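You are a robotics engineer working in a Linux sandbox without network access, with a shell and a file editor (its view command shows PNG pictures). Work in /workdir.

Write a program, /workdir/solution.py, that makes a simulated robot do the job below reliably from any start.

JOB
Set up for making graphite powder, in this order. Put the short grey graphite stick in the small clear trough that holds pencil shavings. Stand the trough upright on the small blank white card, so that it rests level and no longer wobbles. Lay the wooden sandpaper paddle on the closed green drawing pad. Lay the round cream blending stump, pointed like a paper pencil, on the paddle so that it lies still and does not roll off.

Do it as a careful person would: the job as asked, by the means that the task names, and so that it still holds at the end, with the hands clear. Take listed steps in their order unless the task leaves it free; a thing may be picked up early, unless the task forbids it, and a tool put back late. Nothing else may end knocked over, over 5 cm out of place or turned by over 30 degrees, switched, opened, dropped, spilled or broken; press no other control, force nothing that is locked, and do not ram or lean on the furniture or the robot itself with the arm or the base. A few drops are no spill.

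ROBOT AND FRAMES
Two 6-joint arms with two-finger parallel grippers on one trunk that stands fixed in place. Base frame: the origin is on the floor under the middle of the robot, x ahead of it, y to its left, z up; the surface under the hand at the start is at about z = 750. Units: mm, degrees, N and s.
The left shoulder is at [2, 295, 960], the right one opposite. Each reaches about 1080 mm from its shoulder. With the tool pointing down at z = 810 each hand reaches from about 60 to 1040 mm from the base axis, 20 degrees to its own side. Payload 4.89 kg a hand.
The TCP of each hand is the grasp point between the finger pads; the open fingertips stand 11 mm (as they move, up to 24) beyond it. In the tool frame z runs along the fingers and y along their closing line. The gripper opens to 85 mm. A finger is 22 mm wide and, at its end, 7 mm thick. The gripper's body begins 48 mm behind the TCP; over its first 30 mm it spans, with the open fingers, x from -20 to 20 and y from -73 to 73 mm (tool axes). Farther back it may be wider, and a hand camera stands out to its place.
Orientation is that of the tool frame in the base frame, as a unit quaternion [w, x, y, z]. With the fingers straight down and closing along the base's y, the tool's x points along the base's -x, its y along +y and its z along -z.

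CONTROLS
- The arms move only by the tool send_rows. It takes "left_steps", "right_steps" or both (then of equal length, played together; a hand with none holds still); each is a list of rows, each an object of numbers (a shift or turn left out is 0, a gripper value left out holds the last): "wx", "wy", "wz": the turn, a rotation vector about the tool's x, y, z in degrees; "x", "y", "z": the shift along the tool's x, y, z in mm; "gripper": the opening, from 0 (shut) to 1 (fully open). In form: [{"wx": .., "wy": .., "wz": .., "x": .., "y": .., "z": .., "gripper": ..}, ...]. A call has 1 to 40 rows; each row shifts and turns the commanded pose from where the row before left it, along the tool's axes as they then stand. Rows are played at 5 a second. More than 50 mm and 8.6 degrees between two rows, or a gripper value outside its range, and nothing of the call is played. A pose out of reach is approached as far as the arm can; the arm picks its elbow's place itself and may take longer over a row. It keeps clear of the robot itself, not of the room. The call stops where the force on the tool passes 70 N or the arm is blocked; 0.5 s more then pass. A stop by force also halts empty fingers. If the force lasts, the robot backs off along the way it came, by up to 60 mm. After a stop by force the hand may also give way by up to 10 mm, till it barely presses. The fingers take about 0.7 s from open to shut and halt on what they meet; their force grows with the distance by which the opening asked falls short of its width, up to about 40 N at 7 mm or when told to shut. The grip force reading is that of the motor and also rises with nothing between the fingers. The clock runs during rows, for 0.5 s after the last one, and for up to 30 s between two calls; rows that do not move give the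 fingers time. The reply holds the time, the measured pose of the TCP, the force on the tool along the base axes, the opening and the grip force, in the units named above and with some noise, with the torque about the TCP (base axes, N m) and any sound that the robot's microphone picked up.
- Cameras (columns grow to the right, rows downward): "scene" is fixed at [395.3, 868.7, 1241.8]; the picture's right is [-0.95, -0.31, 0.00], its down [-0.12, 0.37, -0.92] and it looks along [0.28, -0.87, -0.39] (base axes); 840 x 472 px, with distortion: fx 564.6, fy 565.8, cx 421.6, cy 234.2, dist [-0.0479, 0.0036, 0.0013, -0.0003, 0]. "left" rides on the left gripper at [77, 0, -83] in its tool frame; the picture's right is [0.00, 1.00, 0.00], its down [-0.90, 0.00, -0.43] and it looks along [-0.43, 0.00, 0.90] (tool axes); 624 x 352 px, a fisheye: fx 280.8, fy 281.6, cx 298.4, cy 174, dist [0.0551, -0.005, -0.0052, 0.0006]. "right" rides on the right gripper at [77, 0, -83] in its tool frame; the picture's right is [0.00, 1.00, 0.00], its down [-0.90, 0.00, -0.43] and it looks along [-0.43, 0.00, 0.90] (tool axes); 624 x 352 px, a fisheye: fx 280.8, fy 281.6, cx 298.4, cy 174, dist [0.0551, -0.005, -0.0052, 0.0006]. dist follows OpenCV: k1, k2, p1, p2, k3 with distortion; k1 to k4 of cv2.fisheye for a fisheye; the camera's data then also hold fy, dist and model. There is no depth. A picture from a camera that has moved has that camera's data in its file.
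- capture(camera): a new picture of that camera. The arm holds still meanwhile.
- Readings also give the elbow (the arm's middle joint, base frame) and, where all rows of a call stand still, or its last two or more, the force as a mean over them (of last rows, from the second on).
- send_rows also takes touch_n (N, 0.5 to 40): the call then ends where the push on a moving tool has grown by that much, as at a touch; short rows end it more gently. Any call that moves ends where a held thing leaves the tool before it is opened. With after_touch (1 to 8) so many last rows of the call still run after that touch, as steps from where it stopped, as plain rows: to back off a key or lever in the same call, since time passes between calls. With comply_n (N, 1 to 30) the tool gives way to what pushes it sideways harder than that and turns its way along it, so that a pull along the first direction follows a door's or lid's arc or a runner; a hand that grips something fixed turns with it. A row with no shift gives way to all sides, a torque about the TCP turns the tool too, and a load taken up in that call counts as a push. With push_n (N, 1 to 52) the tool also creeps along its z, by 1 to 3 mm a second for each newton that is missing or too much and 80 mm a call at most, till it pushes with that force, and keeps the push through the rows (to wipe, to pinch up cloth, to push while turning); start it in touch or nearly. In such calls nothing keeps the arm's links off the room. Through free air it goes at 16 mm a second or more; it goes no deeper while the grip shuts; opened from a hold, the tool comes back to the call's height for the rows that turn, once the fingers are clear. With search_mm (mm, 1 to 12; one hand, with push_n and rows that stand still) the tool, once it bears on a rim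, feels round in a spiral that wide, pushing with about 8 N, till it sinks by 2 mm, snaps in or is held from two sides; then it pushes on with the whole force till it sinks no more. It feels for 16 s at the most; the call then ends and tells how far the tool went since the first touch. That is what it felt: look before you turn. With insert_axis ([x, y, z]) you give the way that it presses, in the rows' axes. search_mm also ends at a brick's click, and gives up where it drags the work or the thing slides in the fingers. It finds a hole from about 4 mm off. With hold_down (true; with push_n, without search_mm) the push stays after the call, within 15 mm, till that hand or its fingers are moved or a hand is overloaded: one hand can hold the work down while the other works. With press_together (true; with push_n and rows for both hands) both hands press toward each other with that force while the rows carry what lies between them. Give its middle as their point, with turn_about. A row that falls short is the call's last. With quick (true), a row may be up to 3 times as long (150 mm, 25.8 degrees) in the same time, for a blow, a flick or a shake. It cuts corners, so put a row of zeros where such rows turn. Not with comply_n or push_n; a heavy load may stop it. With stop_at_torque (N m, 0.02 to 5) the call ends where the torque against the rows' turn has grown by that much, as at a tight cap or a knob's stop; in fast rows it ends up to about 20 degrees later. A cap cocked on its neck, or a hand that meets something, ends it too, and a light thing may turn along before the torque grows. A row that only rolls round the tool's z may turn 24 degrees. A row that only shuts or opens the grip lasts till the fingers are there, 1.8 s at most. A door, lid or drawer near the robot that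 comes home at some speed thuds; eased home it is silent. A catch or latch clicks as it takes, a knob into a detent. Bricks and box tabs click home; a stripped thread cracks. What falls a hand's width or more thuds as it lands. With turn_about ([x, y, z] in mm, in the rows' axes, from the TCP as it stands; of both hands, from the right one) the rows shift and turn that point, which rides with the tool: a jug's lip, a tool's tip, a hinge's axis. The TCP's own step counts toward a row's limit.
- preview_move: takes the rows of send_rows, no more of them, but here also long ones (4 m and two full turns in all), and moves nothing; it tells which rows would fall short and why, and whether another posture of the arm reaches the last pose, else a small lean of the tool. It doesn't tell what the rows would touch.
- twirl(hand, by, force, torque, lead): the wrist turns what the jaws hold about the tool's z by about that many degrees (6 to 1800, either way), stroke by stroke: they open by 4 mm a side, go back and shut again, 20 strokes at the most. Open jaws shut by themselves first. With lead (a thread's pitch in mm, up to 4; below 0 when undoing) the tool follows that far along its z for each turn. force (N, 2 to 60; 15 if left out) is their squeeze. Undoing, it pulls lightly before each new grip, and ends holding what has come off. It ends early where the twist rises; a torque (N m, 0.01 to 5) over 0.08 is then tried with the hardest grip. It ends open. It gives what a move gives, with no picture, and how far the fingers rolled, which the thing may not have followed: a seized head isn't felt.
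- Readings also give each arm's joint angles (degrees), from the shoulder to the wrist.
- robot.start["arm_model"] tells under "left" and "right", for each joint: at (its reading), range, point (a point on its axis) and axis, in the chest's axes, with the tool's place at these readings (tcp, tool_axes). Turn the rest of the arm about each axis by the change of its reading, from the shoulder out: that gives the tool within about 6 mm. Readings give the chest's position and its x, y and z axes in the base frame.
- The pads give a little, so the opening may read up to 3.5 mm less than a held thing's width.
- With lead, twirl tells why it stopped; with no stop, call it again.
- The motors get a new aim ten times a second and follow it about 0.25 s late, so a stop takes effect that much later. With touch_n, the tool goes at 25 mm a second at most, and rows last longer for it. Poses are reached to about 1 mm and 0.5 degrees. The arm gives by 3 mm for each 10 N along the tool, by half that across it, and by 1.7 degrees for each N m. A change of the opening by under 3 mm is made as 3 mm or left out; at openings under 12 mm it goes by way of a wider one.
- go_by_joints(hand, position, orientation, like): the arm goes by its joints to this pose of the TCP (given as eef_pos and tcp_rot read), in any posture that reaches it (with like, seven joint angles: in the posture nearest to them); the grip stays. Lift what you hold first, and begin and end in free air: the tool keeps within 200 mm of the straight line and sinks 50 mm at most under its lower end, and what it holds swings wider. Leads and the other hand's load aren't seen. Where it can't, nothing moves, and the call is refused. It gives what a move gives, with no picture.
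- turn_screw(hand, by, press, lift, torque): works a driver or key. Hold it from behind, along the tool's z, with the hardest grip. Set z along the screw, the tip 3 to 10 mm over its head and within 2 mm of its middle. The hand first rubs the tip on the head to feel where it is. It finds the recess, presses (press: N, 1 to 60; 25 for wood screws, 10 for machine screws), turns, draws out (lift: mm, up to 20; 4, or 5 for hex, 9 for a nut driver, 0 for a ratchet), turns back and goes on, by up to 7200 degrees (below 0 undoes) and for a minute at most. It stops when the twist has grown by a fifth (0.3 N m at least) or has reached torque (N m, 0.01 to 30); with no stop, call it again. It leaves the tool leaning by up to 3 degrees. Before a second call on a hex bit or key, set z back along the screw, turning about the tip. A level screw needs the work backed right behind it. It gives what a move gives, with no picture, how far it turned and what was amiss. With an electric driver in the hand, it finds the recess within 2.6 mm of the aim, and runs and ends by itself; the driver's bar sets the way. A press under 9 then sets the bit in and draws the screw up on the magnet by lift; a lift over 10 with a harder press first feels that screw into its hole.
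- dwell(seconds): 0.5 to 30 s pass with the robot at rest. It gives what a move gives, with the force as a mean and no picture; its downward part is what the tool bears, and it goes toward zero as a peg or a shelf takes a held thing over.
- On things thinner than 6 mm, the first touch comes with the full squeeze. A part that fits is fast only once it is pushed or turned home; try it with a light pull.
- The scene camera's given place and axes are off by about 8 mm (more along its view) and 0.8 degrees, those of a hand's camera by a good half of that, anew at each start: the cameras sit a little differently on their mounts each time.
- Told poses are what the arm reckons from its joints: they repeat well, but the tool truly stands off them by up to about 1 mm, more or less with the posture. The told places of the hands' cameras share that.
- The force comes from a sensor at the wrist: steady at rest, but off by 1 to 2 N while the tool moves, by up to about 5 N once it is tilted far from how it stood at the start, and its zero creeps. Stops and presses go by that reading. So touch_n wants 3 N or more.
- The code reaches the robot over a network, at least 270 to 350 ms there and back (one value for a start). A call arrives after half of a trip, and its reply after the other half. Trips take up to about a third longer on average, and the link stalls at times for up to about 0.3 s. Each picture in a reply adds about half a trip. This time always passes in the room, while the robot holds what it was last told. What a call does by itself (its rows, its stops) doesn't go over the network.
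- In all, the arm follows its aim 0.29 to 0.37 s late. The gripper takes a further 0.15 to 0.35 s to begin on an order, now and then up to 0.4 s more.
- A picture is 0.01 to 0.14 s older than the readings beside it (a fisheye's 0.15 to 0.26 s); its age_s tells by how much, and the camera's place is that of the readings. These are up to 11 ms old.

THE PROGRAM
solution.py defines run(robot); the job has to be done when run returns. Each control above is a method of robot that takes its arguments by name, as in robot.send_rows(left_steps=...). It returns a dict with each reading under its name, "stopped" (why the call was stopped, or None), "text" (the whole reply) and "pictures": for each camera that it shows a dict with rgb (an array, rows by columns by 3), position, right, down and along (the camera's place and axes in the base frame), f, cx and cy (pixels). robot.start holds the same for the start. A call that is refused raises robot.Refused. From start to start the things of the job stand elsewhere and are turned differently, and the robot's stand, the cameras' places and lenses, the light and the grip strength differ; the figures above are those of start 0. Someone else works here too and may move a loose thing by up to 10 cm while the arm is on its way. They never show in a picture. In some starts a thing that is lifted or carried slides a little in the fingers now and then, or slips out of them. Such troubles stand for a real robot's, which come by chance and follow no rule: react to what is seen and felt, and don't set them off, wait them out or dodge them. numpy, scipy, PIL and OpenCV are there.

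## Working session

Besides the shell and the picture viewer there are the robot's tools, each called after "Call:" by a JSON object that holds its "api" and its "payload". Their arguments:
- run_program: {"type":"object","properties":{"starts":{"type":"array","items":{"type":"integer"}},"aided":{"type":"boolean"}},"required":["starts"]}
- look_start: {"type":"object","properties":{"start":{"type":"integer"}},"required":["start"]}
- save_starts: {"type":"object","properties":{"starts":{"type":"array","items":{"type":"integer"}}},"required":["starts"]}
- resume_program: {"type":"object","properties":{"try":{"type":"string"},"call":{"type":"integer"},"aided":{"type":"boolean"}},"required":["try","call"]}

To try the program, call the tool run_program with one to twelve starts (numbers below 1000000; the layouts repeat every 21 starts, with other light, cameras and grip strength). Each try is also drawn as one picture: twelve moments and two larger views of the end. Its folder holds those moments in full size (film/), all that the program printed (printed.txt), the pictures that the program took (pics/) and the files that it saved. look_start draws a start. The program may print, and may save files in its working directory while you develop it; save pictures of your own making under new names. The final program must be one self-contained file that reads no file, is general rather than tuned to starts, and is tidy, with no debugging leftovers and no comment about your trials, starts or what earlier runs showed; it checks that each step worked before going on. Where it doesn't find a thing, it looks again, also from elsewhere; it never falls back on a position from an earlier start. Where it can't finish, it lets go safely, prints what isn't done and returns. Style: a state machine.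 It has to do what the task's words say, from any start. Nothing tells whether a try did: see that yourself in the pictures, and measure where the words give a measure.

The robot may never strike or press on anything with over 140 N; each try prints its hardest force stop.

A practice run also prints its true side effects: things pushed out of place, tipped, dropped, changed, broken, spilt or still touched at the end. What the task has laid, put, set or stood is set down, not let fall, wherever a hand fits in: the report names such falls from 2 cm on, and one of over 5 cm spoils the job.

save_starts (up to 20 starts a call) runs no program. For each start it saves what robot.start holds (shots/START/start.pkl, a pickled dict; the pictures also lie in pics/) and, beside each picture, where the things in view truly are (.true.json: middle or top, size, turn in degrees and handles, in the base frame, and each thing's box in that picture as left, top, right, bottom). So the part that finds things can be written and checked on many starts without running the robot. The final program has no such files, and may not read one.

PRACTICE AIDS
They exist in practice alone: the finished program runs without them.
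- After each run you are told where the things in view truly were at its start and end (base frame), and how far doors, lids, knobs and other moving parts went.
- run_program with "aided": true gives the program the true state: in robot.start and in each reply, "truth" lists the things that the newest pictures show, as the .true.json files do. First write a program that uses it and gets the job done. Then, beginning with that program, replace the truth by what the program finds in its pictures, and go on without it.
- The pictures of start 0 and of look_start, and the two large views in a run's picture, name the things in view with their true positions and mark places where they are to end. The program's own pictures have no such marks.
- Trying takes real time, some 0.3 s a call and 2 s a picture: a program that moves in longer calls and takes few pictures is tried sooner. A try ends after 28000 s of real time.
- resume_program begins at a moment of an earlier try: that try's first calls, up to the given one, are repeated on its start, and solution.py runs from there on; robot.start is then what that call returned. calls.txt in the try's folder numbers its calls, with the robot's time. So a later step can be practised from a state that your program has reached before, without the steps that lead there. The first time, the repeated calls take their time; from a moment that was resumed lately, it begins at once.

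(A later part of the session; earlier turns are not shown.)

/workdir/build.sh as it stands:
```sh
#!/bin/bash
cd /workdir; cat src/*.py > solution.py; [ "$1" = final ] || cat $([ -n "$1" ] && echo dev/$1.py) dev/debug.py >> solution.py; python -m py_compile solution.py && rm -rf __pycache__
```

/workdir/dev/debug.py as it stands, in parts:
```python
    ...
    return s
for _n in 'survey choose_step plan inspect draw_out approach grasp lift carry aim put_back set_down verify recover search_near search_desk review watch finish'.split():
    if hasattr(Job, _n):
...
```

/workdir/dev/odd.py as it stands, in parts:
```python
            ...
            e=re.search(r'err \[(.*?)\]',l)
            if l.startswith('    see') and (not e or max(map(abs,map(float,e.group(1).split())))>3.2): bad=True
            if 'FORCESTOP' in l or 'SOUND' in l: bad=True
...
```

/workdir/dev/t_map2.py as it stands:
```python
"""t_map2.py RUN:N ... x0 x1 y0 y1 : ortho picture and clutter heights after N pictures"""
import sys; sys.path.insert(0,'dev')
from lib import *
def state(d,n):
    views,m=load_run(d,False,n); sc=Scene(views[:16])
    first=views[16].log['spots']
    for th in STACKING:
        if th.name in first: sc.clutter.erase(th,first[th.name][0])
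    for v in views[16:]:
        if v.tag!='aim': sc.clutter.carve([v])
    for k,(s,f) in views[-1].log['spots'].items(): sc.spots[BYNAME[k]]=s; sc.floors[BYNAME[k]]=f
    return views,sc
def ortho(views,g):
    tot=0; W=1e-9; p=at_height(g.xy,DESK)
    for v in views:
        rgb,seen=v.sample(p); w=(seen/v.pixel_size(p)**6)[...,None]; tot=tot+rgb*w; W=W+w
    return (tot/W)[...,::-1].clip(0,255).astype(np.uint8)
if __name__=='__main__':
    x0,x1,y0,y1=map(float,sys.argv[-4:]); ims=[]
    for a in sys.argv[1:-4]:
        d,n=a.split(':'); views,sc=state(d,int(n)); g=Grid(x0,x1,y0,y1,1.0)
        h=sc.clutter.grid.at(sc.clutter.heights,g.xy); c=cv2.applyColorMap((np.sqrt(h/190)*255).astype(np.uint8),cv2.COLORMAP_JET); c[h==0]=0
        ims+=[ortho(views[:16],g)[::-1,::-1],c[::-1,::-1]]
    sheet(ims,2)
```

Call:
{"api": "run_program", "payload": {"starts": [87,88,90,91], "aided": true}}

```text
start 87: the program ran to its end; ended at 631 s after 240 calls; force stops 0; side effects: none; picture: runs/039_start87/film.png
truly, at the start (base frame, mm): graphite stick middle [697.0, -519.0, 753.0], turned -74.0 degrees; shavings tray middle [520.0, -409.0, 769.0], turned -114.0 degrees; small mount board middle [545.0, -30.0, 751.0], turned -158.0 degrees; sandpaper lead pointer middle [788.0, -302.0, 754.0], turned 25.0 degrees; drawing pad middle [556.0, 185.0, 755.0], turned -17.0 degrees; blending stump middle [900.0, 365.0, 755.0], turned -86.0 degrees; sharpener crank middle [675.0, -676.0, 830.0], turned to 90.0 degrees (shut 0.0, open 360.0); shading study middle [880.0, -445.0, 751.0], turned -2.0 degrees; battery eraser middle [834.0, -194.0, 759.0], turned -6.0 degrees; block eraser middle [800.0, -125.0, 756.0], turned 10.0 degrees; eraser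 nib middle [895.0, -201.0, 759.0], turned to -0.0 degrees (shut 0.0, open 360.0)
truly, at the end (base frame, mm): graphite stick middle [556.0, -80.0, 760.0], turned -68.0 degrees; shavings tray middle [546.0, -84.0, 771.0], turned -83.0 degrees; small mount board middle [551.0, -82.0, 751.0], turned -158.0 degrees; sandpaper lead pointer middle [552.0, 178.0, 764.0], turned 102.0 degrees; drawing pad middle [556.0, 185.0, 755.0], turned -17.0 degrees; blending stump middle [545.0, 209.0, 774.0], turned -77.0 degrees; sharpener crank middle [675.0, -676.0, 830.0], turned to 90.0 degrees (shut 0.0, open 360.0)
truly, parts that move: sharpener crank turns from 0 (shut) to 360 (open) degrees: 90 at the start, 90 to 90 on the way, 90 at the end; eraser nib turns from 0 (shut) to 360 (open) degrees: -0 at the start, -0 to -0 on the way, -0 at the end; lamp switch turns from -9 (shut) to 9 (open) degrees: 9 at the start, 9 to 9 on the way, 9 at the end; left desk drawer slides from 0 (shut) to 330 (open) mm: 0 at the start, 0 to 0 on the way, 0 at the end; right desk drawer slides from 0 (shut) to 330 (open) mm: 0 at the start, 0 to 0 on the way, 0 at the end; eraser button slides from 0 (shut) to 2 (open) mm: -0 at the start, -0 to -0 on the way, -0 at the end; spray button slides from 0 (shut) to 6 (open) mm: -0 at the start, -0 to -0 on the way, -0 at the end
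FAULT beside graphite stick 40
FAULT beside blending stump 27
Done: stick in the trough, trough on the card, paddle on the pad, stump on the paddle.
states 91 {'choose_step': 10, 'plan': 12, 'inspect': 3, 'approach': 9, 'grasp': 9, 'lift': 9, 'carry': 8, 'set_down': 6, 'verify': 6, 'aim': 8, 'recover': 3, 'search_near': 3, 'draw_out': 1} pics 54

start 88: the program ran to its end; ended at 408 s after 151 calls; force stops 0; side effects: none; picture: runs/039_start88/film.png
truly, at the start (base frame, mm): graphite stick middle [351.0, -207.0, 753.0], turned -111.0 degrees; shavings tray middle [276.0, -37.0, 769.0], turned 86.0 degrees; small mount board middle [440.0, -69.0, 751.0], turned 49.0 degrees; sandpaper lead pointer middle [800.0, -149.0, 754.0], turned 79.0 degrees; drawing pad middle [409.0, 136.0, 755.0], turned -80.0 degrees; blending stump middle [906.0, 256.0, 755.0], turned 97.0 degrees; drawing pencil middle [657.0, 170.0, 754.0], turned 71.0 degrees; sketch sheet middle [675.0, 208.0, 750.0], its own corners [[526.0, 312.0, 750.0], [527.0, 102.0, 750.0], [824.0, 103.0, 750.0], [823.0, 313.0, 750.0]], 100% lying open; yellow artificial flower bunch middle [744.0, 70.0, 782.0], turned -90.0 degrees; blue artificial flower bunch middle [747.0, 58.0, 784.0], turned -90.0 degrees; red artificial flower bunch middle [761.0, 76.0, 783.0], turned -90.0 degrees; pink artificial flower bunch middle [771.0, 65.0, 784.0], turned -90.0 degrees; paper slip middle [722.0, 95.0, 750.0], its own corners [[750.0, 101.0, 750.0], [693.0, 100.0, 750.0], [693.0, 90.0, 750.0], [750.0, 90.0, 750.0]], 100% lying open; drawing pencil middle [648.0, 54.0, 753.0], turned -1.0 degrees; drawing pencil middle [653.0, 46.0, 753.0], turned -1.0 degrees; small wicker basket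 middle [759.0, 63.0, 796.0], turned -90.0 degrees
truly, at the end (base frame, mm): graphite stick middle [433.0, -73.0, 760.0], turned -27.0 degrees; shavings tray middle [443.0, -68.0, 771.0], turned 124.0 degrees; small mount board middle [440.0, -69.0, 751.0], turned 49.0 degrees; sandpaper lead pointer middle [401.0, 135.0, 764.0], turned -17.0 degrees; drawing pad middle [409.0, 136.0, 755.0], turned -80.0 degrees; blending stump middle [432.0, 128.0, 774.0], turned 166.0 degrees; sharpener crank middle [475.0, -627.0, 830.0], turned to 90.0 degrees (shut 0.0, open 360.0); left desk drawer middle [450.0, 570.0, 654.0], slid to 0.0 (shut 0.0, open 330.0); blending brush middle [680.0, 500.0, 754.0], turned 0.0 degrees; ruler middle [670.0, 760.0, 751.0], turned -2.0 degrees
truly, parts that move: lamp arm turns from 0 (shut) to -70 (open) degrees: -0 at the start, -0 to -0 on the way, -0 at the end; lamp switch turns from -9 (shut) to 9 (open) degrees: 9 at the start, 9 to 9 on the way, 9 at the end; lamp head turns from 0 (shut) to 45 (open) degrees: -0 at the start, -0 to -0 on the way, -0 at the end; eraser button slides from 0 (shut) to 2 (open) mm: -0 at the start, -0 to -0 on the way, -0 at the end; right desk drawer slides from 0 (shut) to 330 (open) mm: 0 at the start, 0 to 0 on the way, 0 at the end; eraser nib turns from 0 (shut) to 360 (open) degrees: -0 at the start, -0 to -0 on the way, -0 at the end; sharpener crank turns from 0 (shut) to 360 (open) degrees: 90 at the start, 90 to 90 on the way, 90 at the end; spray button slides from 0 (shut) to 6 (open) mm: -0 at the start, -0 to -0 on the way, -0 at the end
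FAULT beside blending stump 23
Done: stick in the trough, trough on the card, paddle on the pad, stump on the paddle.
states 52 {'choose_step': 6, 'plan': 6, 'approach': 5, 'grasp': 5, 'lift': 5, 'aim': 5, 'carry': 5, 'recover': 1, 'search_near': 1, 'inspect': 1} pics 39

start 90: the program ran to its end; ended at 457 s after 175 calls; force stops 0; side effects: none; picture: runs/039_start90/film.png
truly, at the start (base frame, mm): graphite stick middle [496.0, -302.0, 753.0], turned -90.0 degrees; shavings tray middle [427.0, -122.0, 769.0], turned 91.0 degrees; small mount board middle [592.0, 60.0, 751.0], turned -59.0 degrees; sandpaper lead pointer middle [685.0, -232.0, 754.0], turned 84.0 degrees; drawing pad middle [465.0, 317.0, 755.0], turned 161.0 degrees; blending stump middle [696.0, 378.0, 755.0], turned -15.0 degrees; drawing pencil middle [807.0, 170.0, 754.0], turned 71.0 degrees; sketch sheet middle [825.0, 208.0, 750.0], its own corners [[676.0, 312.0, 750.0], [677.0, 102.0, 750.0], [974.0, 103.0, 750.0], [973.0, 313.0, 750.0]], 100% lying open; battery eraser middle [784.0, -144.0, 759.0], turned -6.0 degrees; eraser button middle [804.0, -147.0, 769.0], slid to -0.0 (shut 0.0, open 2.0); shading study middle [830.0, -395.0, 751.0], turned -2.0 degrees; drawing pencil middle [798.0, 54.0, 753.0], turned -1.0 degrees; drawing pencil middle [803.0, 46.0, 753.0], turned -1.0 degrees; sharpener crank middle [625.0, -627.0, 830.0], turned to 90.0 degrees (shut 0.0, open 360.0); block eraser middle [750.0, -75.0, 756.0], turned 10.0 degrees; drawing pencil middle [805.0, 38.0, 753.0], turned -1.0 degrees
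truly, at the end (base frame, mm): graphite stick middle [583.0, 61.0, 760.0], turned -132.0 degrees; shavings tray middle [595.0, 55.0, 771.0], turned 46.0 degrees; small mount board middle [592.0, 60.0, 751.0], turned -59.0 degrees; sandpaper lead pointer middle [468.0, 323.0, 764.0], turned 42.0 degrees; drawing pad middle [465.0, 317.0, 755.0], turned 161.0 degrees; blending stump middle [491.0, 346.0, 774.0], turned 43.0 degrees; sharpener crank middle [625.0, -627.0, 830.0], turned to 90.0 degrees (shut 0.0, open 360.0)
truly, parts that move: eraser button slides from 0 (shut) to 2 (open) mm: -0 at the start, -0 to -0 on the way, -0 at the end; sharpener crank turns from 0 (shut) to 360 (open) degrees: 90 at the start, 90 to 90 on the way, 90 at the end; lamp switch turns from -9 (shut) to 9 (open) degrees: 9 at the start, 9 to 9 on the way, 9 at the end; lamp head turns from 0 (shut) to 45 (open) degrees: -0 at the start, -0 to -0 on the way, -0 at the end; spray button slides from 0 (shut) to 6 (open) mm: -0 at the start, -0 to -0 on the way, -0 at the end; eraser nib turns from 0 (shut) to 360 (open) degrees: -0 at the start, -0 to -0 on the way, -0 at the end; right desk drawer slides from 0 (shut) to 330 (open) mm: 0 at the start, 0 to 0 on the way, 0 at the end
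FAULT beside blending stump 24
Done: stick in the trough, trough on the card, paddle on the pad, stump on the paddle.
states 65 {'choose_step': 8, 'plan': 8, 'approach': 7, 'grasp': 7, 'lift': 6, 'aim': 6, 'carry': 6, 'set_down': 5, 'verify': 5, 'recover': 1, 'search_near': 1, 'inspect': 1} pics 43

start 91: the program ran to its end; ended at 507 s after 198 calls; force stops 0; side effects: none; picture: runs/039_start91/film.png
truly, at the start (base frame, mm): graphite stick middle [484.0, -456.0, 753.0], turned 25.0 degrees; shavings tray middle [588.0, -327.0, 769.0], turned -77.0 degrees; small mount board middle [522.0, -167.0, 751.0], turned 135.0 degrees; sandpaper lead pointer middle [747.0, -338.0, 754.0], turned -178.0 degrees; drawing pad middle [520.0, 297.0, 755.0], turned -177.0 degrees; blending stump middle [841.0, 339.0, 755.0], turned 176.0 degrees; sharpener crank middle [625.0, -677.0, 830.0], turned to 90.0 degrees (shut 0.0, open 360.0); drawing pencil middle [807.0, 120.0, 754.0], turned 71.0 degrees; drawing pencil middle [798.0, 4.0, 753.0], turned -1.0 degrees; drawing pencil middle [803.0, -4.0, 753.0], turned -1.0 degrees; sketch sheet middle [825.0, 158.0, 750.0], its own corners [[676.0, 262.0, 750.0], [677.0, 52.0, 750.0], [974.0, 53.0, 750.0], [973.0, 263.0, 750.0]], 100% lying open; drawing pencil middle [805.0, -12.0, 753.0], turned -1.0 degrees; shading study middle [830.0, -445.0, 751.0], turned -2.0 degrees; block eraser middle [750.0, -125.0, 756.0], turned 10.0 degrees; paper slip middle [872.0, 45.0, 750.0], its own corners [[900.0, 51.0, 750.0], [843.0, 50.0, 750.0], [843.0, 40.0, 750.0], [900.0, 40.0, 750.0]], 100% lying open; yellow artificial flower bunch middle [894.0, 20.0, 782.0], turned -90.0 degrees
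truly, at the end (base frame, mm): graphite stick middle [526.0, -169.0, 760.0], turned 90.0 degrees; shavings tray middle [517.0, -164.0, 771.0], turned -120.0 degrees; small mount board middle [522.0, -167.0, 751.0], turned 135.0 degrees; sandpaper lead pointer middle [518.0, 302.0, 764.0], turned -117.0 degrees; drawing pad middle [520.0, 297.0, 755.0], turned -177.0 degrees; blending stump middle [504.0, 273.0, 774.0], turned -119.0 degrees; sharpener crank middle [625.0, -677.0, 830.0], turned to 90.0 degrees (shut 0.0, open 360.0)
truly, parts that move: sharpener crank turns from 0 (shut) to 360 (open) degrees: 90 at the start, 90 to 90 on the way, 90 at the end; lamp switch turns from -9 (shut) to 9 (open) degrees: 9 at the start, 9 to 9 on the way, 9 at the end; right desk drawer slides from 0 (shut) to 330 (open) mm: 0 at the start, 0 to 0 on the way, 0 at the end; left desk drawer slides from 0 (shut) to 330 (open) mm: 0 at the start, 0 to 0 on the way, 0 at the end; eraser button slides from 0 (shut) to 2 (open) mm: -0 at the start, -0 to -0 on the way, -0 at the end; eraser nib turns from 0 (shut) to 360 (open) degrees: -0 at the start, -0 to -0 on the way, -0 at the end; spray button slides from 0 (shut) to 6 (open) mm: -0 at the start, -0 to -0 on the way, -0 at the end
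FAULT beside graphite stick 40
FAULT beside blending stump 25
Done: stick in the trough, trough on the card, paddle on the pad, stump on the paddle.
states 72 {'choose_step': 8, 'plan': 9, 'approach': 7, 'grasp': 7, 'lift': 7, 'aim': 6, 'carry': 7, 'recover': 2, 'search_near': 2, 'inspect': 2, 'draw_out': 1, 'set_down': 5, 'verify': 5} pics 47
```

```bash
cd /workdir && grep -A3 "^draw_out" runs/039_start87/out.txt runs/039_start91/out.txt | cut -c1-140; sed -i "s/inspect draw_out approach/inspect draw_out make_way approach/" dev/debug.py && ./build.sh && rm -rf src_bak_2 && cp -r src src_bak_2
```

```text
runs/039_start87/out.txt:draw_out graphite stick t 195.4 pic 27
runs/039_start87/out.txt-approach shavings trough t 195.4 pic 27
runs/039_start87/out.txt-    grip right 78.0 dt 6.3 at [ 549.  -387.6  859.9] -> 78.4 0.0 err [ 0.9 -0.1 -0.1 -0.   0.   0.2] F [-0.1, 0.1, 
runs/039_start87/out.txt-    move right ok [ 529.7 -414.2  854.5  -23.8    0.     0. ] top 860.0 err [ 0.6  0.2  0.1  0.  -0.   0. ]  
--
runs/039_start91/out.txt:draw_out graphite stick t 137.2 pic 23
runs/039_start91/out.txt-approach shavings trough t 137.2 pic 23
runs/039_start91/out.txt-    grip right 78.0 dt 6.4 at [ 580.7 -286.1  859.9] -> 78.4 0.2 err [-0.3 -1.2 -0.1 -0.2  0.1 -0.1] F [-0.4, 0.0, 
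runs/039_start91/out.txt-    move right ok [ 598.5 -325.5  854.5   11.8    0.     0. ] top 860.0 err [ 0.3 -1.1  0.2  0.1  0.1 -0. ]  
```

Call:
{"api": "run_program", "payload": {"starts": [92,93,94,95,96,97,98], "aided": true}}

```text
start 92: the program ran to its end; ended at 339 s after 130 calls; force stops 0; side effects: none; picture: runs/040_start92/film.png
truly, at the start (base frame, mm): graphite stick middle [669.0, -123.0, 753.0], turned -177.0 degrees; shavings tray middle [489.0, -226.0, 769.0], turned -179.0 degrees; small mount board middle [541.0, -74.0, 751.0], turned -95.0 degrees; sandpaper lead pointer middle [737.0, -275.0, 754.0], turned -180.0 degrees; drawing pad middle [510.0, 203.0, 755.0], turned 103.0 degrees; blending stump middle [789.0, 461.0, 755.0], turned -168.0 degrees; sharpener crank middle [625.0, -627.0, 830.0], turned to 90.0 degrees (shut 0.0, open 360.0); battery eraser middle [784.0, -144.0, 759.0], turned -6.0 degrees; shading study middle [830.0, -395.0, 751.0], turned -2.0 degrees; drawing pencil middle [807.0, 170.0, 754.0], turned 71.0 degrees; drawing pencil middle [798.0, 54.0, 753.0], turned -1.0 degrees; block eraser middle [750.0, -75.0, 756.0], turned 10.0 degrees; drawing pencil middle [803.0, 46.0, 753.0], turned -1.0 degrees; drawing pencil middle [805.0, 38.0, 753.0], turned -1.0 degrees
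truly, at the end (base frame, mm): graphite stick middle [538.0, -81.0, 760.0], turned 174.0 degrees; shavings tray middle [540.0, -70.0, 771.0], turned 175.0 degrees; small mount board middle [541.0, -74.0, 751.0], turned -95.0 degrees; sandpaper lead pointer middle [515.0, 205.0, 764.0], turned 163.0 degrees; drawing pad middle [510.0, 203.0, 755.0], turned 103.0 degrees; blending stump middle [486.0, 214.0, 774.0], turned 164.0 degrees; sharpener crank middle [625.0, -627.0, 830.0], turned to 90.0 degrees (shut 0.0, open 360.0)
truly, parts that move: sharpener crank turns from 0 (shut) to 360 (open) degrees: 90 at the start, 90 to 90 on the way, 90 at the end; lamp switch turns from -9 (shut) to 9 (open) degrees: 9 at the start, 9 to 9 on the way, 9 at the end; lamp head turns from 0 (shut) to 45 (open) degrees: -0 at the start, -0 to -0 on the way, -0 at the end; spray button slides from 0 (shut) to 6 (open) mm: -0 at the start, -0 to -0 on the way, -0 at the end; eraser button slides from 0 (shut) to 2 (open) mm: -0 at the start, -0 to -0 on the way, -0 at the end; eraser nib turns from 0 (shut) to 360 (open) degrees: -0 at the start, -0 to -0 on the way, -0 at the end
Done: stick in the trough, trough on the card, paddle on the pad, stump on the paddle.
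states 48 {'choose_step': 7, 'plan': 6, 'approach': 6, 'grasp': 5} pics 34

start 93: the program ran to its end; ended at 296 s after 117 calls; force stops 0; side effects: none; picture: runs/040_start93/film.png
truly, at the start (base frame, mm): graphite stick middle [524.0, -320.0, 753.0], turned 13.0 degrees; shavings tray middle [643.0, -430.0, 769.0], turned -132.0 degrees; small mount board middle [507.0, -95.0, 751.0], turned 126.0 degrees; sandpaper lead pointer middle [671.0, -228.0, 754.0], turned -8.0 degrees; drawing pad middle [554.0, 168.0, 755.0], turned 31.0 degrees; blending stump middle [1004.0, 385.0, 755.0], turned 174.0 degrees; sharpener crank middle [675.0, -626.0, 830.0], turned to 90.0 degrees (shut 0.0, open 360.0); shading study middle [880.0, -395.0, 751.0], turned -2.0 degrees; battery eraser middle [834.0, -144.0, 759.0], turned -6.0 degrees; eraser button middle [854.0, -146.0, 769.0], slid to -0.0 (shut 0.0, open 2.0); right desk drawer middle [650.0, -170.0, 654.0], slid to 0.0 (shut 0.0, open 330.0)
truly, at the end (base frame, mm): graphite stick middle [511.0, -98.0, 760.0], turned 54.0 degrees; shavings tray middle [502.0, -92.0, 771.0], turned -129.0 degrees; small mount board middle [507.0, -95.0, 751.0], turned 126.0 degrees; sandpaper lead pointer middle [558.0, 163.0, 764.0], turned -29.0 degrees; drawing pad middle [554.0, 168.0, 755.0], turned 31.0 degrees; blending stump middle [581.0, 150.0, 774.0], turned 150.0 degrees; sharpener crank middle [675.0, -626.0, 830.0], turned to 90.0 degrees (shut 0.0, open 360.0)
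truly, parts that move: sharpener crank turns from 0 (shut) to 360 (open) degrees: 90 at the start, 90 to 90 on the way, 90 at the end; eraser button slides from 0 (shut) to 2 (open) mm: -0 at the start, -0 to -0 on the way, -0 at the end; right desk drawer slides from 0 (shut) to 330 (open) mm: 0 at the start, 0 to 0 on the way, 0 at the end; left desk drawer slides from 0 (shut) to 330 (open) mm: 0 at the start, 0 to 0 on the way, 0 at the end; lamp switch turns from -9 (shut) to 9 (open) degrees: 9 at the start, 9 to 9 on the way, 9 at the end; lamp arm turns from 0 (shut) to -70 (open) degrees: -0 at the start, -0 to -0 on the way, -0 at the end; eraser nib turns from 0 (shut) to 360 (open) degrees: -0 at the start, -0 to -0 on the way, -0 at the end; spray button slides from 0 (shut) to 6 (open) mm: -0 at the start, -0 to -0 on the way, -0 at the end
Done: stick in the trough, trough on the card, paddle on the pad, stump on the paddle.
states 41 {} pics 32

start 94: the program ran to its end; ended at 309 s after 116 calls; force stops 0; side effects: none; picture: runs/040_start94/film.png
truly, at the start (base frame, mm): graphite stick middle [559.0, -276.0, 753.0], turned -58.0 degrees; shavings tray middle [454.0, -110.0, 769.0], turned 50.0 degrees; small mount board middle [601.0, -148.0, 751.0], turned 62.0 degrees; sandpaper lead pointer middle [908.0, -291.0, 754.0], turned 2.0 degrees; drawing pad middle [524.0, 141.0, 755.0], turned 173.0 degrees; blending stump middle [632.0, 357.0, 755.0], turned -9.0 degrees; sharpener crank middle [625.0, -626.0, 830.0], turned to 90.0 degrees (shut 0.0, open 360.0); shading study middle [830.0, -395.0, 751.0], turned -2.0 degrees; eraser button middle [804.0, -146.0, 769.0], slid to -0.0 (shut 0.0, open 2.0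); battery eraser middle [784.0, -144.0, 759.0], turned -6.0 degrees; drawing pencil middle [807.0, 170.0, 754.0], turned 71.0 degrees; drawing pencil middle [798.0, 54.0, 753.0], turned -1.0 degrees; drawing pencil middle [803.0, 46.0, 753.0], turned -1.0 degrees; spray button middle [1050.0, -400.0, 887.0], slid to -0.0 (shut 0.0, open 6.0); drawing pencil middle [805.0, 39.0, 753.0], turned -1.0 degrees; eraser nib middle [845.0, -151.0, 759.0], turned to -0.0 degrees (shut 0.0, open 360.0)
truly, at the end (base frame, mm): graphite stick middle [601.0, -142.0, 760.0], turned -161.0 degrees; shavings tray middle [599.0, -152.0, 771.0], turned -13.0 degrees; small mount board middle [601.0, -148.0, 751.0], turned 62.0 degrees; sandpaper lead pointer middle [525.0, 148.0, 764.0], turned -67.0 degrees; drawing pad middle [524.0, 141.0, 755.0], turned 173.0 degrees; blending stump middle [536.0, 118.0, 774.0], turned -68.0 degrees; sharpener crank middle [625.0, -626.0, 830.0], turned to 90.0 degrees (shut 0.0, open 360.0); left desk drawer middle [600.0, 570.0, 654.0], slid to 0.0 (shut 0.0, open 330.0)
truly, parts that move: sharpener crank turns from 0 (shut) to 360 (open) degrees: 90 at the start, 90 to 90 on the way, 90 at the end; eraser button slides from 0 (shut) to 2 (open) mm: -0 at the start, -0 to -0 on the way, -0 at the end; spray button slides from 0 (shut) to 6 (open) mm: -0 at the start, -0 to -0 on the way, -0 at the end; eraser nib turns from 0 (shut) to 360 (open) degrees: -0 at the start, -0 to -0 on the way, -0 at the end; lamp arm turns from 0 (shut) to -70 (open) degrees: -0 at the start, -0 to -0 on the way, -0 at the end; lamp switch turns from -9 (shut) to 9 (open) degrees: 9 at the start, 9 to 9 on the way, 9 at the end; right desk drawer slides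 from 0 (shut) to 330 (open) mm: 0 at the start, 0 to 0 on the way, 0 at the end; left desk drawer slides from 0 (shut) to 330 (open) mm: 0 at the start, 0 to 0 on the way, 0 at the end
Done: stick in the trough, trough on the card, paddle on the pad, stump on the paddle.
states 41 {} pics 32

start 95: the program ran to its end; ended at 364 s after 143 calls; force stops 0; side effects: none; picture: runs/040_start95/film.png
truly, at the start (base frame, mm): graphite stick middle [435.0, -359.0, 753.0], turned 2.0 degrees; shavings tray middle [673.0, -361.0, 769.0], turned 159.0 degrees; small mount board middle [447.0, -26.0, 751.0], turned 3.0 degrees; sandpaper lead pointer middle [830.0, -263.0, 754.0], turned 4.0 degrees; drawing pad middle [565.0, 364.0, 755.0], turned 96.0 degrees; blending stump middle [872.0, 344.0, 755.0], turned 29.0 degrees; eraser button middle [804.0, -197.0, 769.0], slid to -0.0 (shut 0.0, open 2.0); shading study middle [830.0, -445.0, 751.0], turned -2.0 degrees; battery eraser middle [783.0, -194.0, 759.0], turned -6.0 degrees; eraser nib middle [845.0, -201.0, 759.0], turned to -0.0 degrees (shut 0.0, open 360.0); block eraser middle [750.0, -125.0, 756.0], turned 10.0 degrees; sharpener crank middle [625.0, -677.0, 830.0], turned to 90.0 degrees (shut 0.0, open 360.0); drawing pencil middle [807.0, 120.0, 754.0], turned 71.0 degrees; drawing pencil middle [798.0, 4.0, 753.0], turned -1.0 degrees; spray button middle [1050.0, -450.0, 887.0], slid to -0.0 (shut 0.0, open 6.0); drawing pencil middle [803.0, -4.0, 753.0], turned -1.0 degrees
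truly, at the end (base frame, mm): graphite stick middle [442.0, -26.0, 760.0], turned -101.0 degrees; shavings tray middle [452.0, -23.0, 771.0], turned 109.0 degrees; small mount board middle [447.0, -26.0, 751.0], turned 3.0 degrees; sandpaper lead pointer middle [574.0, 366.0, 764.0], turned -23.0 degrees; drawing pad middle [565.0, 364.0, 755.0], turned 96.0 degrees; blending stump middle [604.0, 351.0, 774.0], turned -24.0 degrees; sharpener crank middle [625.0, -677.0, 830.0], turned to 90.0 degrees (shut 0.0, open 360.0); sponge middle [650.0, 850.0, 766.0]
truly, parts that move: eraser button slides from 0 (shut) to 2 (open) mm: -0 at the start, -0 to -0 on the way, -0 at the end; eraser nib turns from 0 (shut) to 360 (open) degrees: -0 at the start, -0 to -0 on the way, -0 at the end; sharpener crank turns from 0 (shut) to 360 (open) degrees: 90 at the start, 90 to 90 on the way, 90 at the end; spray button slides from 0 (shut) to 6 (open) mm: -0 at the start, -0 to -0 on the way, -0 at the end; lamp switch turns from -9 (shut) to 9 (open) degrees: 9 at the start, 9 to 9 on the way, 9 at the end; lamp head turns from 0 (shut) to 45 (open) degrees: -0 at the start, -0 to -0 on the way, -0 at the end
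Done: stick in the trough, trough on the card, paddle on the pad, stump on the paddle.
states 56 {'choose_step': 8, 'plan': 7, 'approach': 7, 'grasp': 6, 'lift': 5, 'aim': 5, 'recover': 1, 'search_near': 1} pics 36

start 96: the program ran to its end; ended at 301 s after 117 calls; force stops 0; side effects: none; picture: runs/040_start96/film.png
truly, at the start (base frame, mm): graphite stick middle [558.0, -305.0, 753.0], turned 81.0 degrees; shavings tray middle [653.0, -242.0, 769.0], turned 178.0 degrees; small mount board middle [527.0, -149.0, 751.0], turned -113.0 degrees; sandpaper lead pointer middle [722.0, -59.0, 754.0], turned -92.0 degrees; drawing pad middle [550.0, 243.0, 755.0], turned -159.0 degrees; blending stump middle [966.0, 585.0, 755.0], turned 11.0 degrees; battery eraser middle [834.0, -144.0, 759.0], turned -6.0 degrees; eraser button middle [854.0, -147.0, 769.0], slid to -0.0 (shut 0.0, open 2.0); block eraser middle [800.0, -75.0, 756.0], turned 10.0 degrees; right desk drawer middle [650.0, -170.0, 654.0], slid to 0.0 (shut 0.0, open 330.0); shading study middle [880.0, -395.0, 751.0], turned -2.0 degrees; sharpener crank middle [675.0, -627.0, 830.0], turned to 90.0 degrees (shut 0.0, open 360.0); drawing pencil middle [857.0, 170.0, 754.0], turned 71.0 degrees; sketch sheet middle [875.0, 208.0, 750.0], its own corners [[726.0, 312.0, 750.0], [727.0, 102.0, 750.0], [1024.0, 103.0, 750.0], [1023.0, 313.0, 750.0]], 100% lying open; kneaded eraser middle [915.0, -70.0, 756.0]; drawing pencil middle [848.0, 54.0, 753.0], turned -1.0 degrees
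truly, at the end (base frame, mm): graphite stick middle [527.0, -154.0, 760.0], turned 23.0 degrees; shavings tray middle [527.0, -143.0, 771.0], turned 172.0 degrees; small mount board middle [527.0, -149.0, 751.0], turned -113.0 degrees; sandpaper lead pointer middle [549.0, 248.0, 764.0], turned -99.0 degrees; drawing pad middle [550.0, 243.0, 755.0], turned -159.0 degrees; blending stump middle [543.0, 220.0, 774.0], turned 81.0 degrees; sharpener crank middle [675.0, -627.0, 830.0], turned to 90.0 degrees (shut 0.0, open 360.0)
truly, parts that move: eraser button slides from 0 (shut) to 2 (open) mm: -0 at the start, -0 to -0 on the way, -0 at the end; right desk drawer slides from 0 (shut) to 330 (open) mm: 0 at the start, 0 to 0 on the way, 0 at the end; sharpener crank turns from 0 (shut) to 360 (open) degrees: 90 at the start, 90 to 90 on the way, 90 at the end; left desk drawer slides from 0 (shut) to 330 (open) mm: 0 at the start, 0 to 0 on the way, 0 at the end; lamp switch turns from -9 (shut) to 9 (open) degrees: 9 at the start, 9 to 9 on the way, 9 at the end; lamp arm turns from 0 (shut) to -70 (open) degrees: -0 at the start, -0 to -0 on the way, -0 at the end; eraser nib turns from 0 (shut) to 360 (open) degrees: -0 at the start, -0 to -0 on the way, -0 at the end; spray button slides from 0 (shut) to 6 (open) mm: -0 at the start, -0 to -0 on the way, -0 at the end
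Done: stick in the trough, trough on the card, paddle on the pad, stump on the paddle.
states 41 {} pics 32

start 97: the program ran to its end; ended at 322 s after 118 calls; force stops 0; side effects: none; picture: runs/040_start97/film.png
truly, at the start (base frame, mm): graphite stick middle [475.0, -467.0, 753.0], turned 32.0 degrees; shavings tray middle [512.0, -129.0, 769.0], turned -170.0 degrees; small mount board middle [655.0, -14.0, 751.0], turned 166.0 degrees; sandpaper lead pointer middle [646.0, -270.0, 754.0], turned -132.0 degrees; drawing pad middle [545.0, 329.0, 755.0], turned 145.0 degrees; blending stump middle [855.0, 404.0, 755.0], turned 111.0 degrees; sharpener crank middle [675.0, -626.0, 830.0], turned to 90.0 degrees (shut 0.0, open 360.0); right desk drawer middle [650.0, -170.0, 654.0], slid to 0.0 (shut 0.0, open 330.0); shading study middle [880.0, -395.0, 751.0], turned -2.0 degrees
truly, at the end (base frame, mm): graphite stick middle [659.0, -15.0, 760.0], turned 76.0 degrees; shavings tray middle [649.0, -11.0, 771.0], turned -119.0 degrees; small mount board middle [655.0, -14.0, 751.0], turned 166.0 degrees; sandpaper lead pointer middle [552.0, 333.0, 764.0], turned -95.0 degrees; drawing pad middle [545.0, 329.0, 755.0], turned 145.0 degrees; blending stump middle [549.0, 301.0, 774.0], turned 85.0 degrees; sharpener crank middle [675.0, -626.0, 830.0], turned to 90.0 degrees (shut 0.0, open 360.0)
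truly, parts that move: sharpener crank turns from 0 (shut) to 360 (open) degrees: 90 at the start, 90 to 90 on the way, 90 at the end; right desk drawer slides from 0 (shut) to 330 (open) mm: 0 at the start, 0 to 0 on the way, 0 at the end; left desk drawer slides from 0 (shut) to 330 (open) mm: 0 at the start, 0 to 0 on the way, 0 at the end; lamp switch turns from -9 (shut) to 9 (open) degrees: 9 at the start, 9 to 9 on the way, 9 at the end; eraser button slides from 0 (shut) to 2 (open) mm: -0 at the start, -0 to -0 on the way, -0 at the end; eraser nib turns from 0 (shut) to 360 (open) degrees: -0 at the start, -0 to -0 on the way, -0 at the end; spray button slides from 0 (shut) to 6 (open) mm: -0 at the start, -0 to -0 on the way, -0 at the end
Done: stick in the trough, trough on the card, paddle on the pad, stump on the paddle.
states 41 {} pics 32

start 98: the program ran to its end; ended at 293 s after 117 calls; force stops 0; side effects: none; picture: runs/040_start98/film.png
truly, at the start (base frame, mm): graphite stick middle [689.0, -59.0, 753.0], turned -21.0 degrees; shavings tray middle [548.0, -182.0, 769.0], turned -162.0 degrees; small mount board middle [554.0, 6.0, 751.0], turned 34.0 degrees; sandpaper lead pointer middle [780.0, -223.0, 754.0], turned 8.0 degrees; drawing pad middle [531.0, 220.0, 755.0], turned -13.0 degrees; blending stump middle [730.0, 465.0, 755.0], turned -32.0 degrees; sharpener crank middle [675.0, -577.0, 830.0], turned to 90.0 degrees (shut 0.0, open 360.0); shading study middle [880.0, -345.0, 751.0], turned -2.0 degrees
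truly, at the end (base frame, mm): graphite stick middle [551.0, 0.0, 760.0], turned -67.0 degrees; shavings tray middle [558.0, 9.0, 771.0], turned 139.0 degrees; small mount board middle [554.0, 6.0, 751.0], turned 34.0 degrees; sandpaper lead pointer middle [530.0, 212.0, 764.0], turned -73.0 degrees; drawing pad middle [531.0, 220.0, 755.0], turned -13.0 degrees; blending stump middle [538.0, 182.0, 774.0], turned -73.0 degrees; sharpener crank middle [675.0, -577.0, 830.0], turned to 90.0 degrees (shut 0.0, open 360.0)
truly, parts that move: sharpener crank turns from 0 (shut) to 360 (open) degrees: 90 at the start, 90 to 90 on the way, 90 at the end; left desk drawer slides from 0 (shut) to 330 (open) mm: 0 at the start, 0 to 0 on the way, 0 at the end; right desk drawer slides from 0 (shut) to 330 (open) mm: 0 at the start, 0 to 0 on the way, 0 at the end; spray button slides from 0 (shut) to 6 (open) mm: -0 at the start, -0 to -0 on the way, -0 at the end; eraser button slides from 0 (shut) to 2 (open) mm: -0 at the start, -0 to -0 on the way, -0 at the end; eraser nib turns from 0 (shut) to 360 (open) degrees: -0 at the start, -0 to -0 on the way, -0 at the end
Done: stick in the trough, trough on the card, paddle on the pad, stump on the paddle.
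states 41 {} pics 33
```

```bash
cd /workdir && sed -i "s/>3.2): bad=True/>(9 if 'stump' in l else 3.2)): bad=True/" dev/odd.py && N=30 python dev/odd.py runs/040_start9[2-8] | cut -c1-150
```

```text
== runs/040_start92
grasp sandpaper paddle t 161.1 pic 23
 grip right 28.0 dt 2.0 at [ 720.6 -274.1 777.6] -> 28.4 0.7 err [0.6 1. 2.1 0. 0. 0.8] F [-0.5, 0.6, 5.8] 
 grip right 52.0 dt 2.3 at [ 720.6 -274.1 777.6] -> 52.4 0.0 err [ 0.6 1. 2.1 -0.1 0. 0.8] F [0.5, -0.8, -0.7] 
approach sandpaper paddle t 176.2 pic 23
 grip right 52.0 dt 4.3 at [ 720. -274.7 844. ] -> 52.4 0.1 err [-0. 0.4 -0.8 -0.1 0.2 0.2] F [0.8, -0.5, -0.8] 
 see sandpaper paddle 1 s0.78 m0.19 v0.71 [ 646.3 -259.9 181.6] err [ 0.7 -1.1 -0.4]
== runs/040_start95
grasp sandpaper paddle t 155.9 pic 23
approach sandpaper paddle t 166.2 pic 23
 grip right 52.0 dt 3.9 at [ 842.3 -262.6 842.7] -> 52.4 0.1 err [-0.6 0.2 -3.4 0.1 -0.2 0.3] F [-0.2, -0.5, -0.3] 
 see sandpaper paddle 1 s0.80 m0.19 v0.75 [ 908.2 -260.5 3.7] err [ 0.1 -0.5 -0.3]
aim sandpaper paddle t 190.0 pic 25
 move right SHORT [617.8 236.2 805. 6.9 16. 0. ] top 988.9 err [ -1.2 -24.6 -4. 3.2 -0.5 0.1] the held thing left the t
recover sandpaper paddle t 202.2 pic 25
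 grip right 40.4 dt 1.6 at [616.6 211.6 801.2] -> 40.4 0.0 err [ 0. 0. 0.2 0.1 -0. -0. ] F [-0.4, -0.4, 0.3] 
search_near sandpaper paddle t 208.8 pic 25
 see sandpaper paddle 1 s0.86 m0.16 v1.00 [610.7 143.6 17.2] err [ 0.6 -0.6 -0.8]
aim sandpaper paddle t 247.5 pic 27
 see drawing pad 1 s0.66 m0.10 v0.62 [569. 366.3 186.9] err [-4.2 -1.8 0.9]
== runs/040_start98
aim sandpaper paddle t 171.4 pic 23
 see drawing pad 1 NONE 
 see drawing pad 2 s0.59 m-0.04 v0.67 [531.5 220.9 77.1] err [ 0.9 -0.3 0.1]
review blending stump t 258.5 pic 29
 see white card 1 s0.79 m0.12 v0.74 [552.7 4.9 33.8] err [-1.7 -0.2 -0.2]
 see shavings trough 1 s0.70 m0.18 v0.88 [ 550.2 0.2 -129.8] err [ 1.7 -0.1 1.2]
 see graphite stick 1 s0.95 m0.18 v1.00 [ 550.8 -1.3 -339.8] err [-0.7 -1.1 -3.8]
 see drawing pad 1 s0.78 m0.20 v0.80 [530.1 218.4 77.1] err [-1.8 0.5 0.1]
 see sandpaper paddle 1 s0.72 m0.12 v0.63 [528.2 211.3 -73.2] err [ 0.1 -2. -0.2]
 see blending stump 1 s0.84 m0.17 v0.87 [536.9 181. 106.8] err [ 0.6 -1.3 -0.2]
```

```bash
cd /workdir && export OMP_NUM_THREADS=1 && sed -n '/^plan sandpaper/,/^recover/p' runs/040_start95/out.txt | cut -c1-150 | grep -v "^[a-z]" ; python dev/t_map2.py runs/040_start95:25 500 1120 -420 180; python - <<'EOF'
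import glob,re
for f in sorted(glob.glob('/workdir/runs/0[34]*/out.txt')):
    st=None
    for l in open(f):
        if l[0] not in ' {': st=l.split(' t ')[0]
        elif st and st.split()[0] in('aim','carry') and l.startswith('    move'):
            top=float(re.search(r'top ([\d.]+)',l).group(1))
            if top>845: print(f[14:26],st,top)
EOF
```

```text
    plan right u 15 open 52 cost 4.4 28.4 [ 841.9 -262.7  776.1    3.5    8.     0. ] [572.8 338.6 786.1  16.9   8.    0. ] 
    grip right 52.0 dt 5.4 at [443.  -27.2 856.8] -> 52.4 0.0 err [ 0.5 -0.3 -0.2  0.1 -0.3  0.3] F [0.0, -0.2, -0.2] 
    move right ok [ 841.9 -262.7  846.1    3.5    8.     0. ] top 857.0 err [ 0.2 -0.  -3.3  0.1 -0.2  0.3]  
    see sandpaper paddle 1 s0.83 m0.19 v0.85 [ 830.5 -263.4    3.5] err [ 0.4 -0.4 -0.5]
    plan right u 32 open 52 cost 6.6 30.3 [ 865.2 -261.3  776.1    3.5   -8.     0. ] [543.2 336.  786.1 206.9  -8.    0. ] 
    grip right 52.0 dt 3.9 at [ 842.3 -262.6  842.7] -> 52.4 0.1 err [-0.6  0.2 -3.4  0.1 -0.2  0.3] F [-0.2, -0.5, -0.3] 
    move right ok [ 865.2 -261.3  846.1    3.5   -8.     0. ] top 846.1 err [-0.3  0.7 -3.5  0.  -0.1  0.4]  
    see sandpaper paddle 1 s0.80 m0.19 v0.75 [ 908.2 -260.5    3.7] err [ 0.1 -0.5 -0.3]
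    plan right u 15 open 52 cost 4.8 30.5 [ 917.5 -259.9  777.     3.7   16.     0. ] [585.3 338.  787.    6.9  16.    0. ] 
    grip right 52.0 dt 4.8 at [ 864.9 -260.6  842.5] -> 52.4 0.0 err [-0.3  0.7 -3.6  0.  -0.1  0.4] F [0.0, 0.1, 0.2] 
    move right ok [ 917.5 -259.9  847.     3.7   16.     0. ] top 847.0 err [-0.4  0.3 -3.8 -0.3 -0.3  0.3]  
    see sandpaper paddle 1 s0.83 m0.20 v0.81 [ 908.8 -260.2    3.7] err [ 0.8 -0.2 -0.3]
    grip right 28.0 dt 1.7 at [ 917.7 -259.6  776.6] -> 32.0 18.6 err [-1.9  0.1 -3.3 -0.3 -0.3  0.3] F [-0.6, 0.0, 0.6] 
    move right SHORT [617.8 236.2 805.    6.9  16.    0. ] top 988.9 err [ -1.2 -24.6  -4.    3.2  -0.5   0.1] stopped in row 9 (right hand): the held
    plan left u 15 open 52 cost 0.0 7.4 [625.1 148.  774.8  17.2   0.    0. ] [586.3 360.8 784.8 -23.1   0.    0. ] 
    grip left 52.0 dt 5.8 at [616.1 205.2 861.8] -> 52.4 0.1 err [-0.5 -1.2  1.8  0.1  0.3  0.1] F [-0.5, -0.1, -0.3] 
    move left ok [625.1 148.  844.8  17.2   0.    0. ] top 860.0 err [-0.5 -1.5  1.6 -0.3  0.2 -0. ]  
    see sandpaper paddle 1 s0.85 m0.17 v0.94 [610.9 145.5  17.8] err [ 1.3  1.2 -0.2]
    grip left 28.0 dt 2.1 at [624.9 149.4 775. ] -> 32.0 19.0 err [-0.3 -2.1  1.8  0.1  0.2 -0.1] F [-0.3, -0.7, -0.7] 
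    move left ok [563.4 256.4 802.8 -23.1   0.    0. ] top 802.8 err [ 0.3 -1.7  1.3 -0.2  0.2 -0.2]  
    see drawing pad 1 s0.66 m0.10 v0.62 [569.  366.3 186.9] err [-4.2 -1.8  0.9]
    move left ok [588.8 361.1 803.  -23.1   0.    0. ] top 803.0 err [ 0.4 -1.3  1.1  0.2  0.4  0.1]  
    move left SHORT [588.8 361.1 780.  -23.1   0.    0. ] top 780.0 err [ 0.1 -1.4  4.9  0.2  0.2  0.2] stopped in row 11 (left hand): the force on th
    grip left 40.0 dt 1.5 at [588.9 359.7 785. ] -> 40.0 0.0 err [ 0.   0.   0.1  0.   0.1 -0.1] F [-0.3, -0.4, -0.4] 
    grip left 85.0 dt 1.8 at [588.6 360.8 855.4] -> 84.8 0.1 err [-0.2 -0.3  0.4 -0.3  0.3 -0.3] F [-0.3, -0.7, -1.9] 
    see drawing pad 1 s0.74 m0.17 v0.73 [566.7 364.8 186.7] err [-1.7 -0.6  0.7]
    see sandpaper paddle 1 s0.86 m0.18 v0.94 [574.8 366.8 -23.2] err [ 0.4  1.1 -0.2]
    plan left u 0 open 31 cost 0.0 10.6 [873.2 344.6 775.8  28.5   0.    0. ] [604.2 354.2 794.8 -23.2   0.    0. ] 
    grip left 31.0 dt 5.6 at [588.6 360.8 855.4] -> 31.2 0.0 err [-0.2 -0.3  0.4 -0.3  0.3 -0.3] F [-0.2, -0.5, -1.9] 
    move left ok [873.2 344.6 845.8  28.5   0.    0. ] top 855.0 err [-1.  -1.6  0.4 -0.3 -0.1 -0.2]  
    see blending stump 1 s0.91 m0.19 v1.00 [870.9 344.2  28.8] err [-0.8  0.7 -0.2]
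    grip left 7.0 dt 1.9 at [871.1 344.6 775.7] -> 11.2 17.4 err [ 0.2 -1.3  0.8 -0.1 -0.1 -0.2] F [-0.2, -0.4, 0.5] 
    move left ok [663.9 442.9 812.8 -23.2   0.    0. ] top 812.8 err [ 0.2 -0.2  0.7 -0.3  0.3 -0.2]  
    see sandpaper paddle 1 s0.80 m0.17 v0.79 [574.7 364.9 -23.5] err [ 1.1 -0.7 -0.5]
    move left ok [604.1 352.1 812.7 -23.5   0.    0. ] top 812.8 err [-0.4  0.3  0.4 -0.3  0.  -0.2]  
    move left SHORT [604.1 352.1 789.7 -23.5   0.    0. ] top 789.7 err [ 0.   0.2  4.9 -0.3  0.  -0.2] stopped in row 11 (left hand): the force on th
    grip left 19.0 dt 1.9 at [604.1 352.3 794.6] -> 18.8 0.0 err [0. 0. 0. 0. 0. 0.] F [0.1, -0.1, -0.7] 
    grip left 85.0 dt 2.0 at [603.9 352.3 865. ] -> 85.2 0.0 err [-0.2  0.2  0.3  0.2  0.  -0.2] F [-0.6, -0.1, -1.5] 
    see sandpaper paddle 1 s0.70 m0.15 v0.52 [575.4 366.5 -22.9] err [1.1 1.1 0.1]
    see blending stump 1 s0.87 m0.15 v1.00 [604.3 352.8 -24. ] err [-0.4  1.8  0. ]
    move left ok [ 360.  600. 1000.   20.    0.   -0.] top 1000.0 err [-1.3 -1.  -0.8 -0.1 -0.2 -0.2]  
    move right ok [449.4 -20.  860.   45.7   0.    0. ] top 1000.0 err [-0.8 -0.   1.3 -0.1  0.3  0. ]  
    grip right 85.0 dt 1.7 at [448.7 -20.  861.4] -> 85.2 0.0 err [-0.7 -0.   1.4 -0.1  0.3  0. ] F [-0.3, -0.7, 0.2] 
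    see white card 1 s0.81 m0.13 v0.78 [448.  -26.    3.2] err [ 1.  -0.1  0.2]
    see shavings trough 1 s0.74 m0.23 v0.88 [ 442.3  -26.7 -161.8] err [ 0.3  0.4 -0.8]
    see graphite stick 1 s0.98 m0.21 v1.00 [ 442.6  -26.2 -371.9] err [ 0.7 -0.1 -0.9]
    move right ok [ 360. -600. 1000.  -20.    0.    0.] top 1000.0 err [ 0.7 -0.3  1.4 -0.   0.1  0.2]  
    move left ok [585.4 365.5 860.   -5.9   0.    0. ] top 1000.0 err [-0.7 -0.4 -0.6  0.2  0.1 -0.1]  
    grip left 85.0 dt 1.1 at [584.7 365.2 859.4] -> 85.2 0.1 err [-0.7 -0.3 -0.6  0.2  0.1 -0.1] F [-0.1, -0.3, -1.1] 
    see drawing pad 1 s0.72 m0.15 v0.68 [566.6 365.1 186.2] err [-1.7 -0.9  0.2]
    see sandpaper paddle 1 s0.73 m0.13 v0.65 [574.8 367.  -23.2] err [ 0.3  1.3 -0.2]
    see blending stump 1 s0.87 m0.15 v1.00 [604.3 352.9 -24.2] err [-0.5  1.8 -0.2]
    see blending stump 1 s0.87 m0.15 v1.00 [604.3 352.9 -24.2] err [-0.5  1.8 -0.2]
    see blending stump 1 s0.87 m0.15 v1.00 [604.3 352.9 -24.2] err [-0.5  1.8 -0.2]
    move left ok [ 360.  600. 1000.   20.    0.   -0.] top 1000.0 err [-1.4 -0.5 -0.2 -0.2 -0.  -0.2]  
{'survey': 16.2, 'choose_step': 0.0, 'plan': 14.9, 'approach': 5.0, 'grasp': 0.1, 'lift': 0.0, 'aim': 7.4, 'carry': 1.1, 'set_down': 0.1, 'verify': 6.
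040_start95/ aim sandpaper paddle 988.9
```

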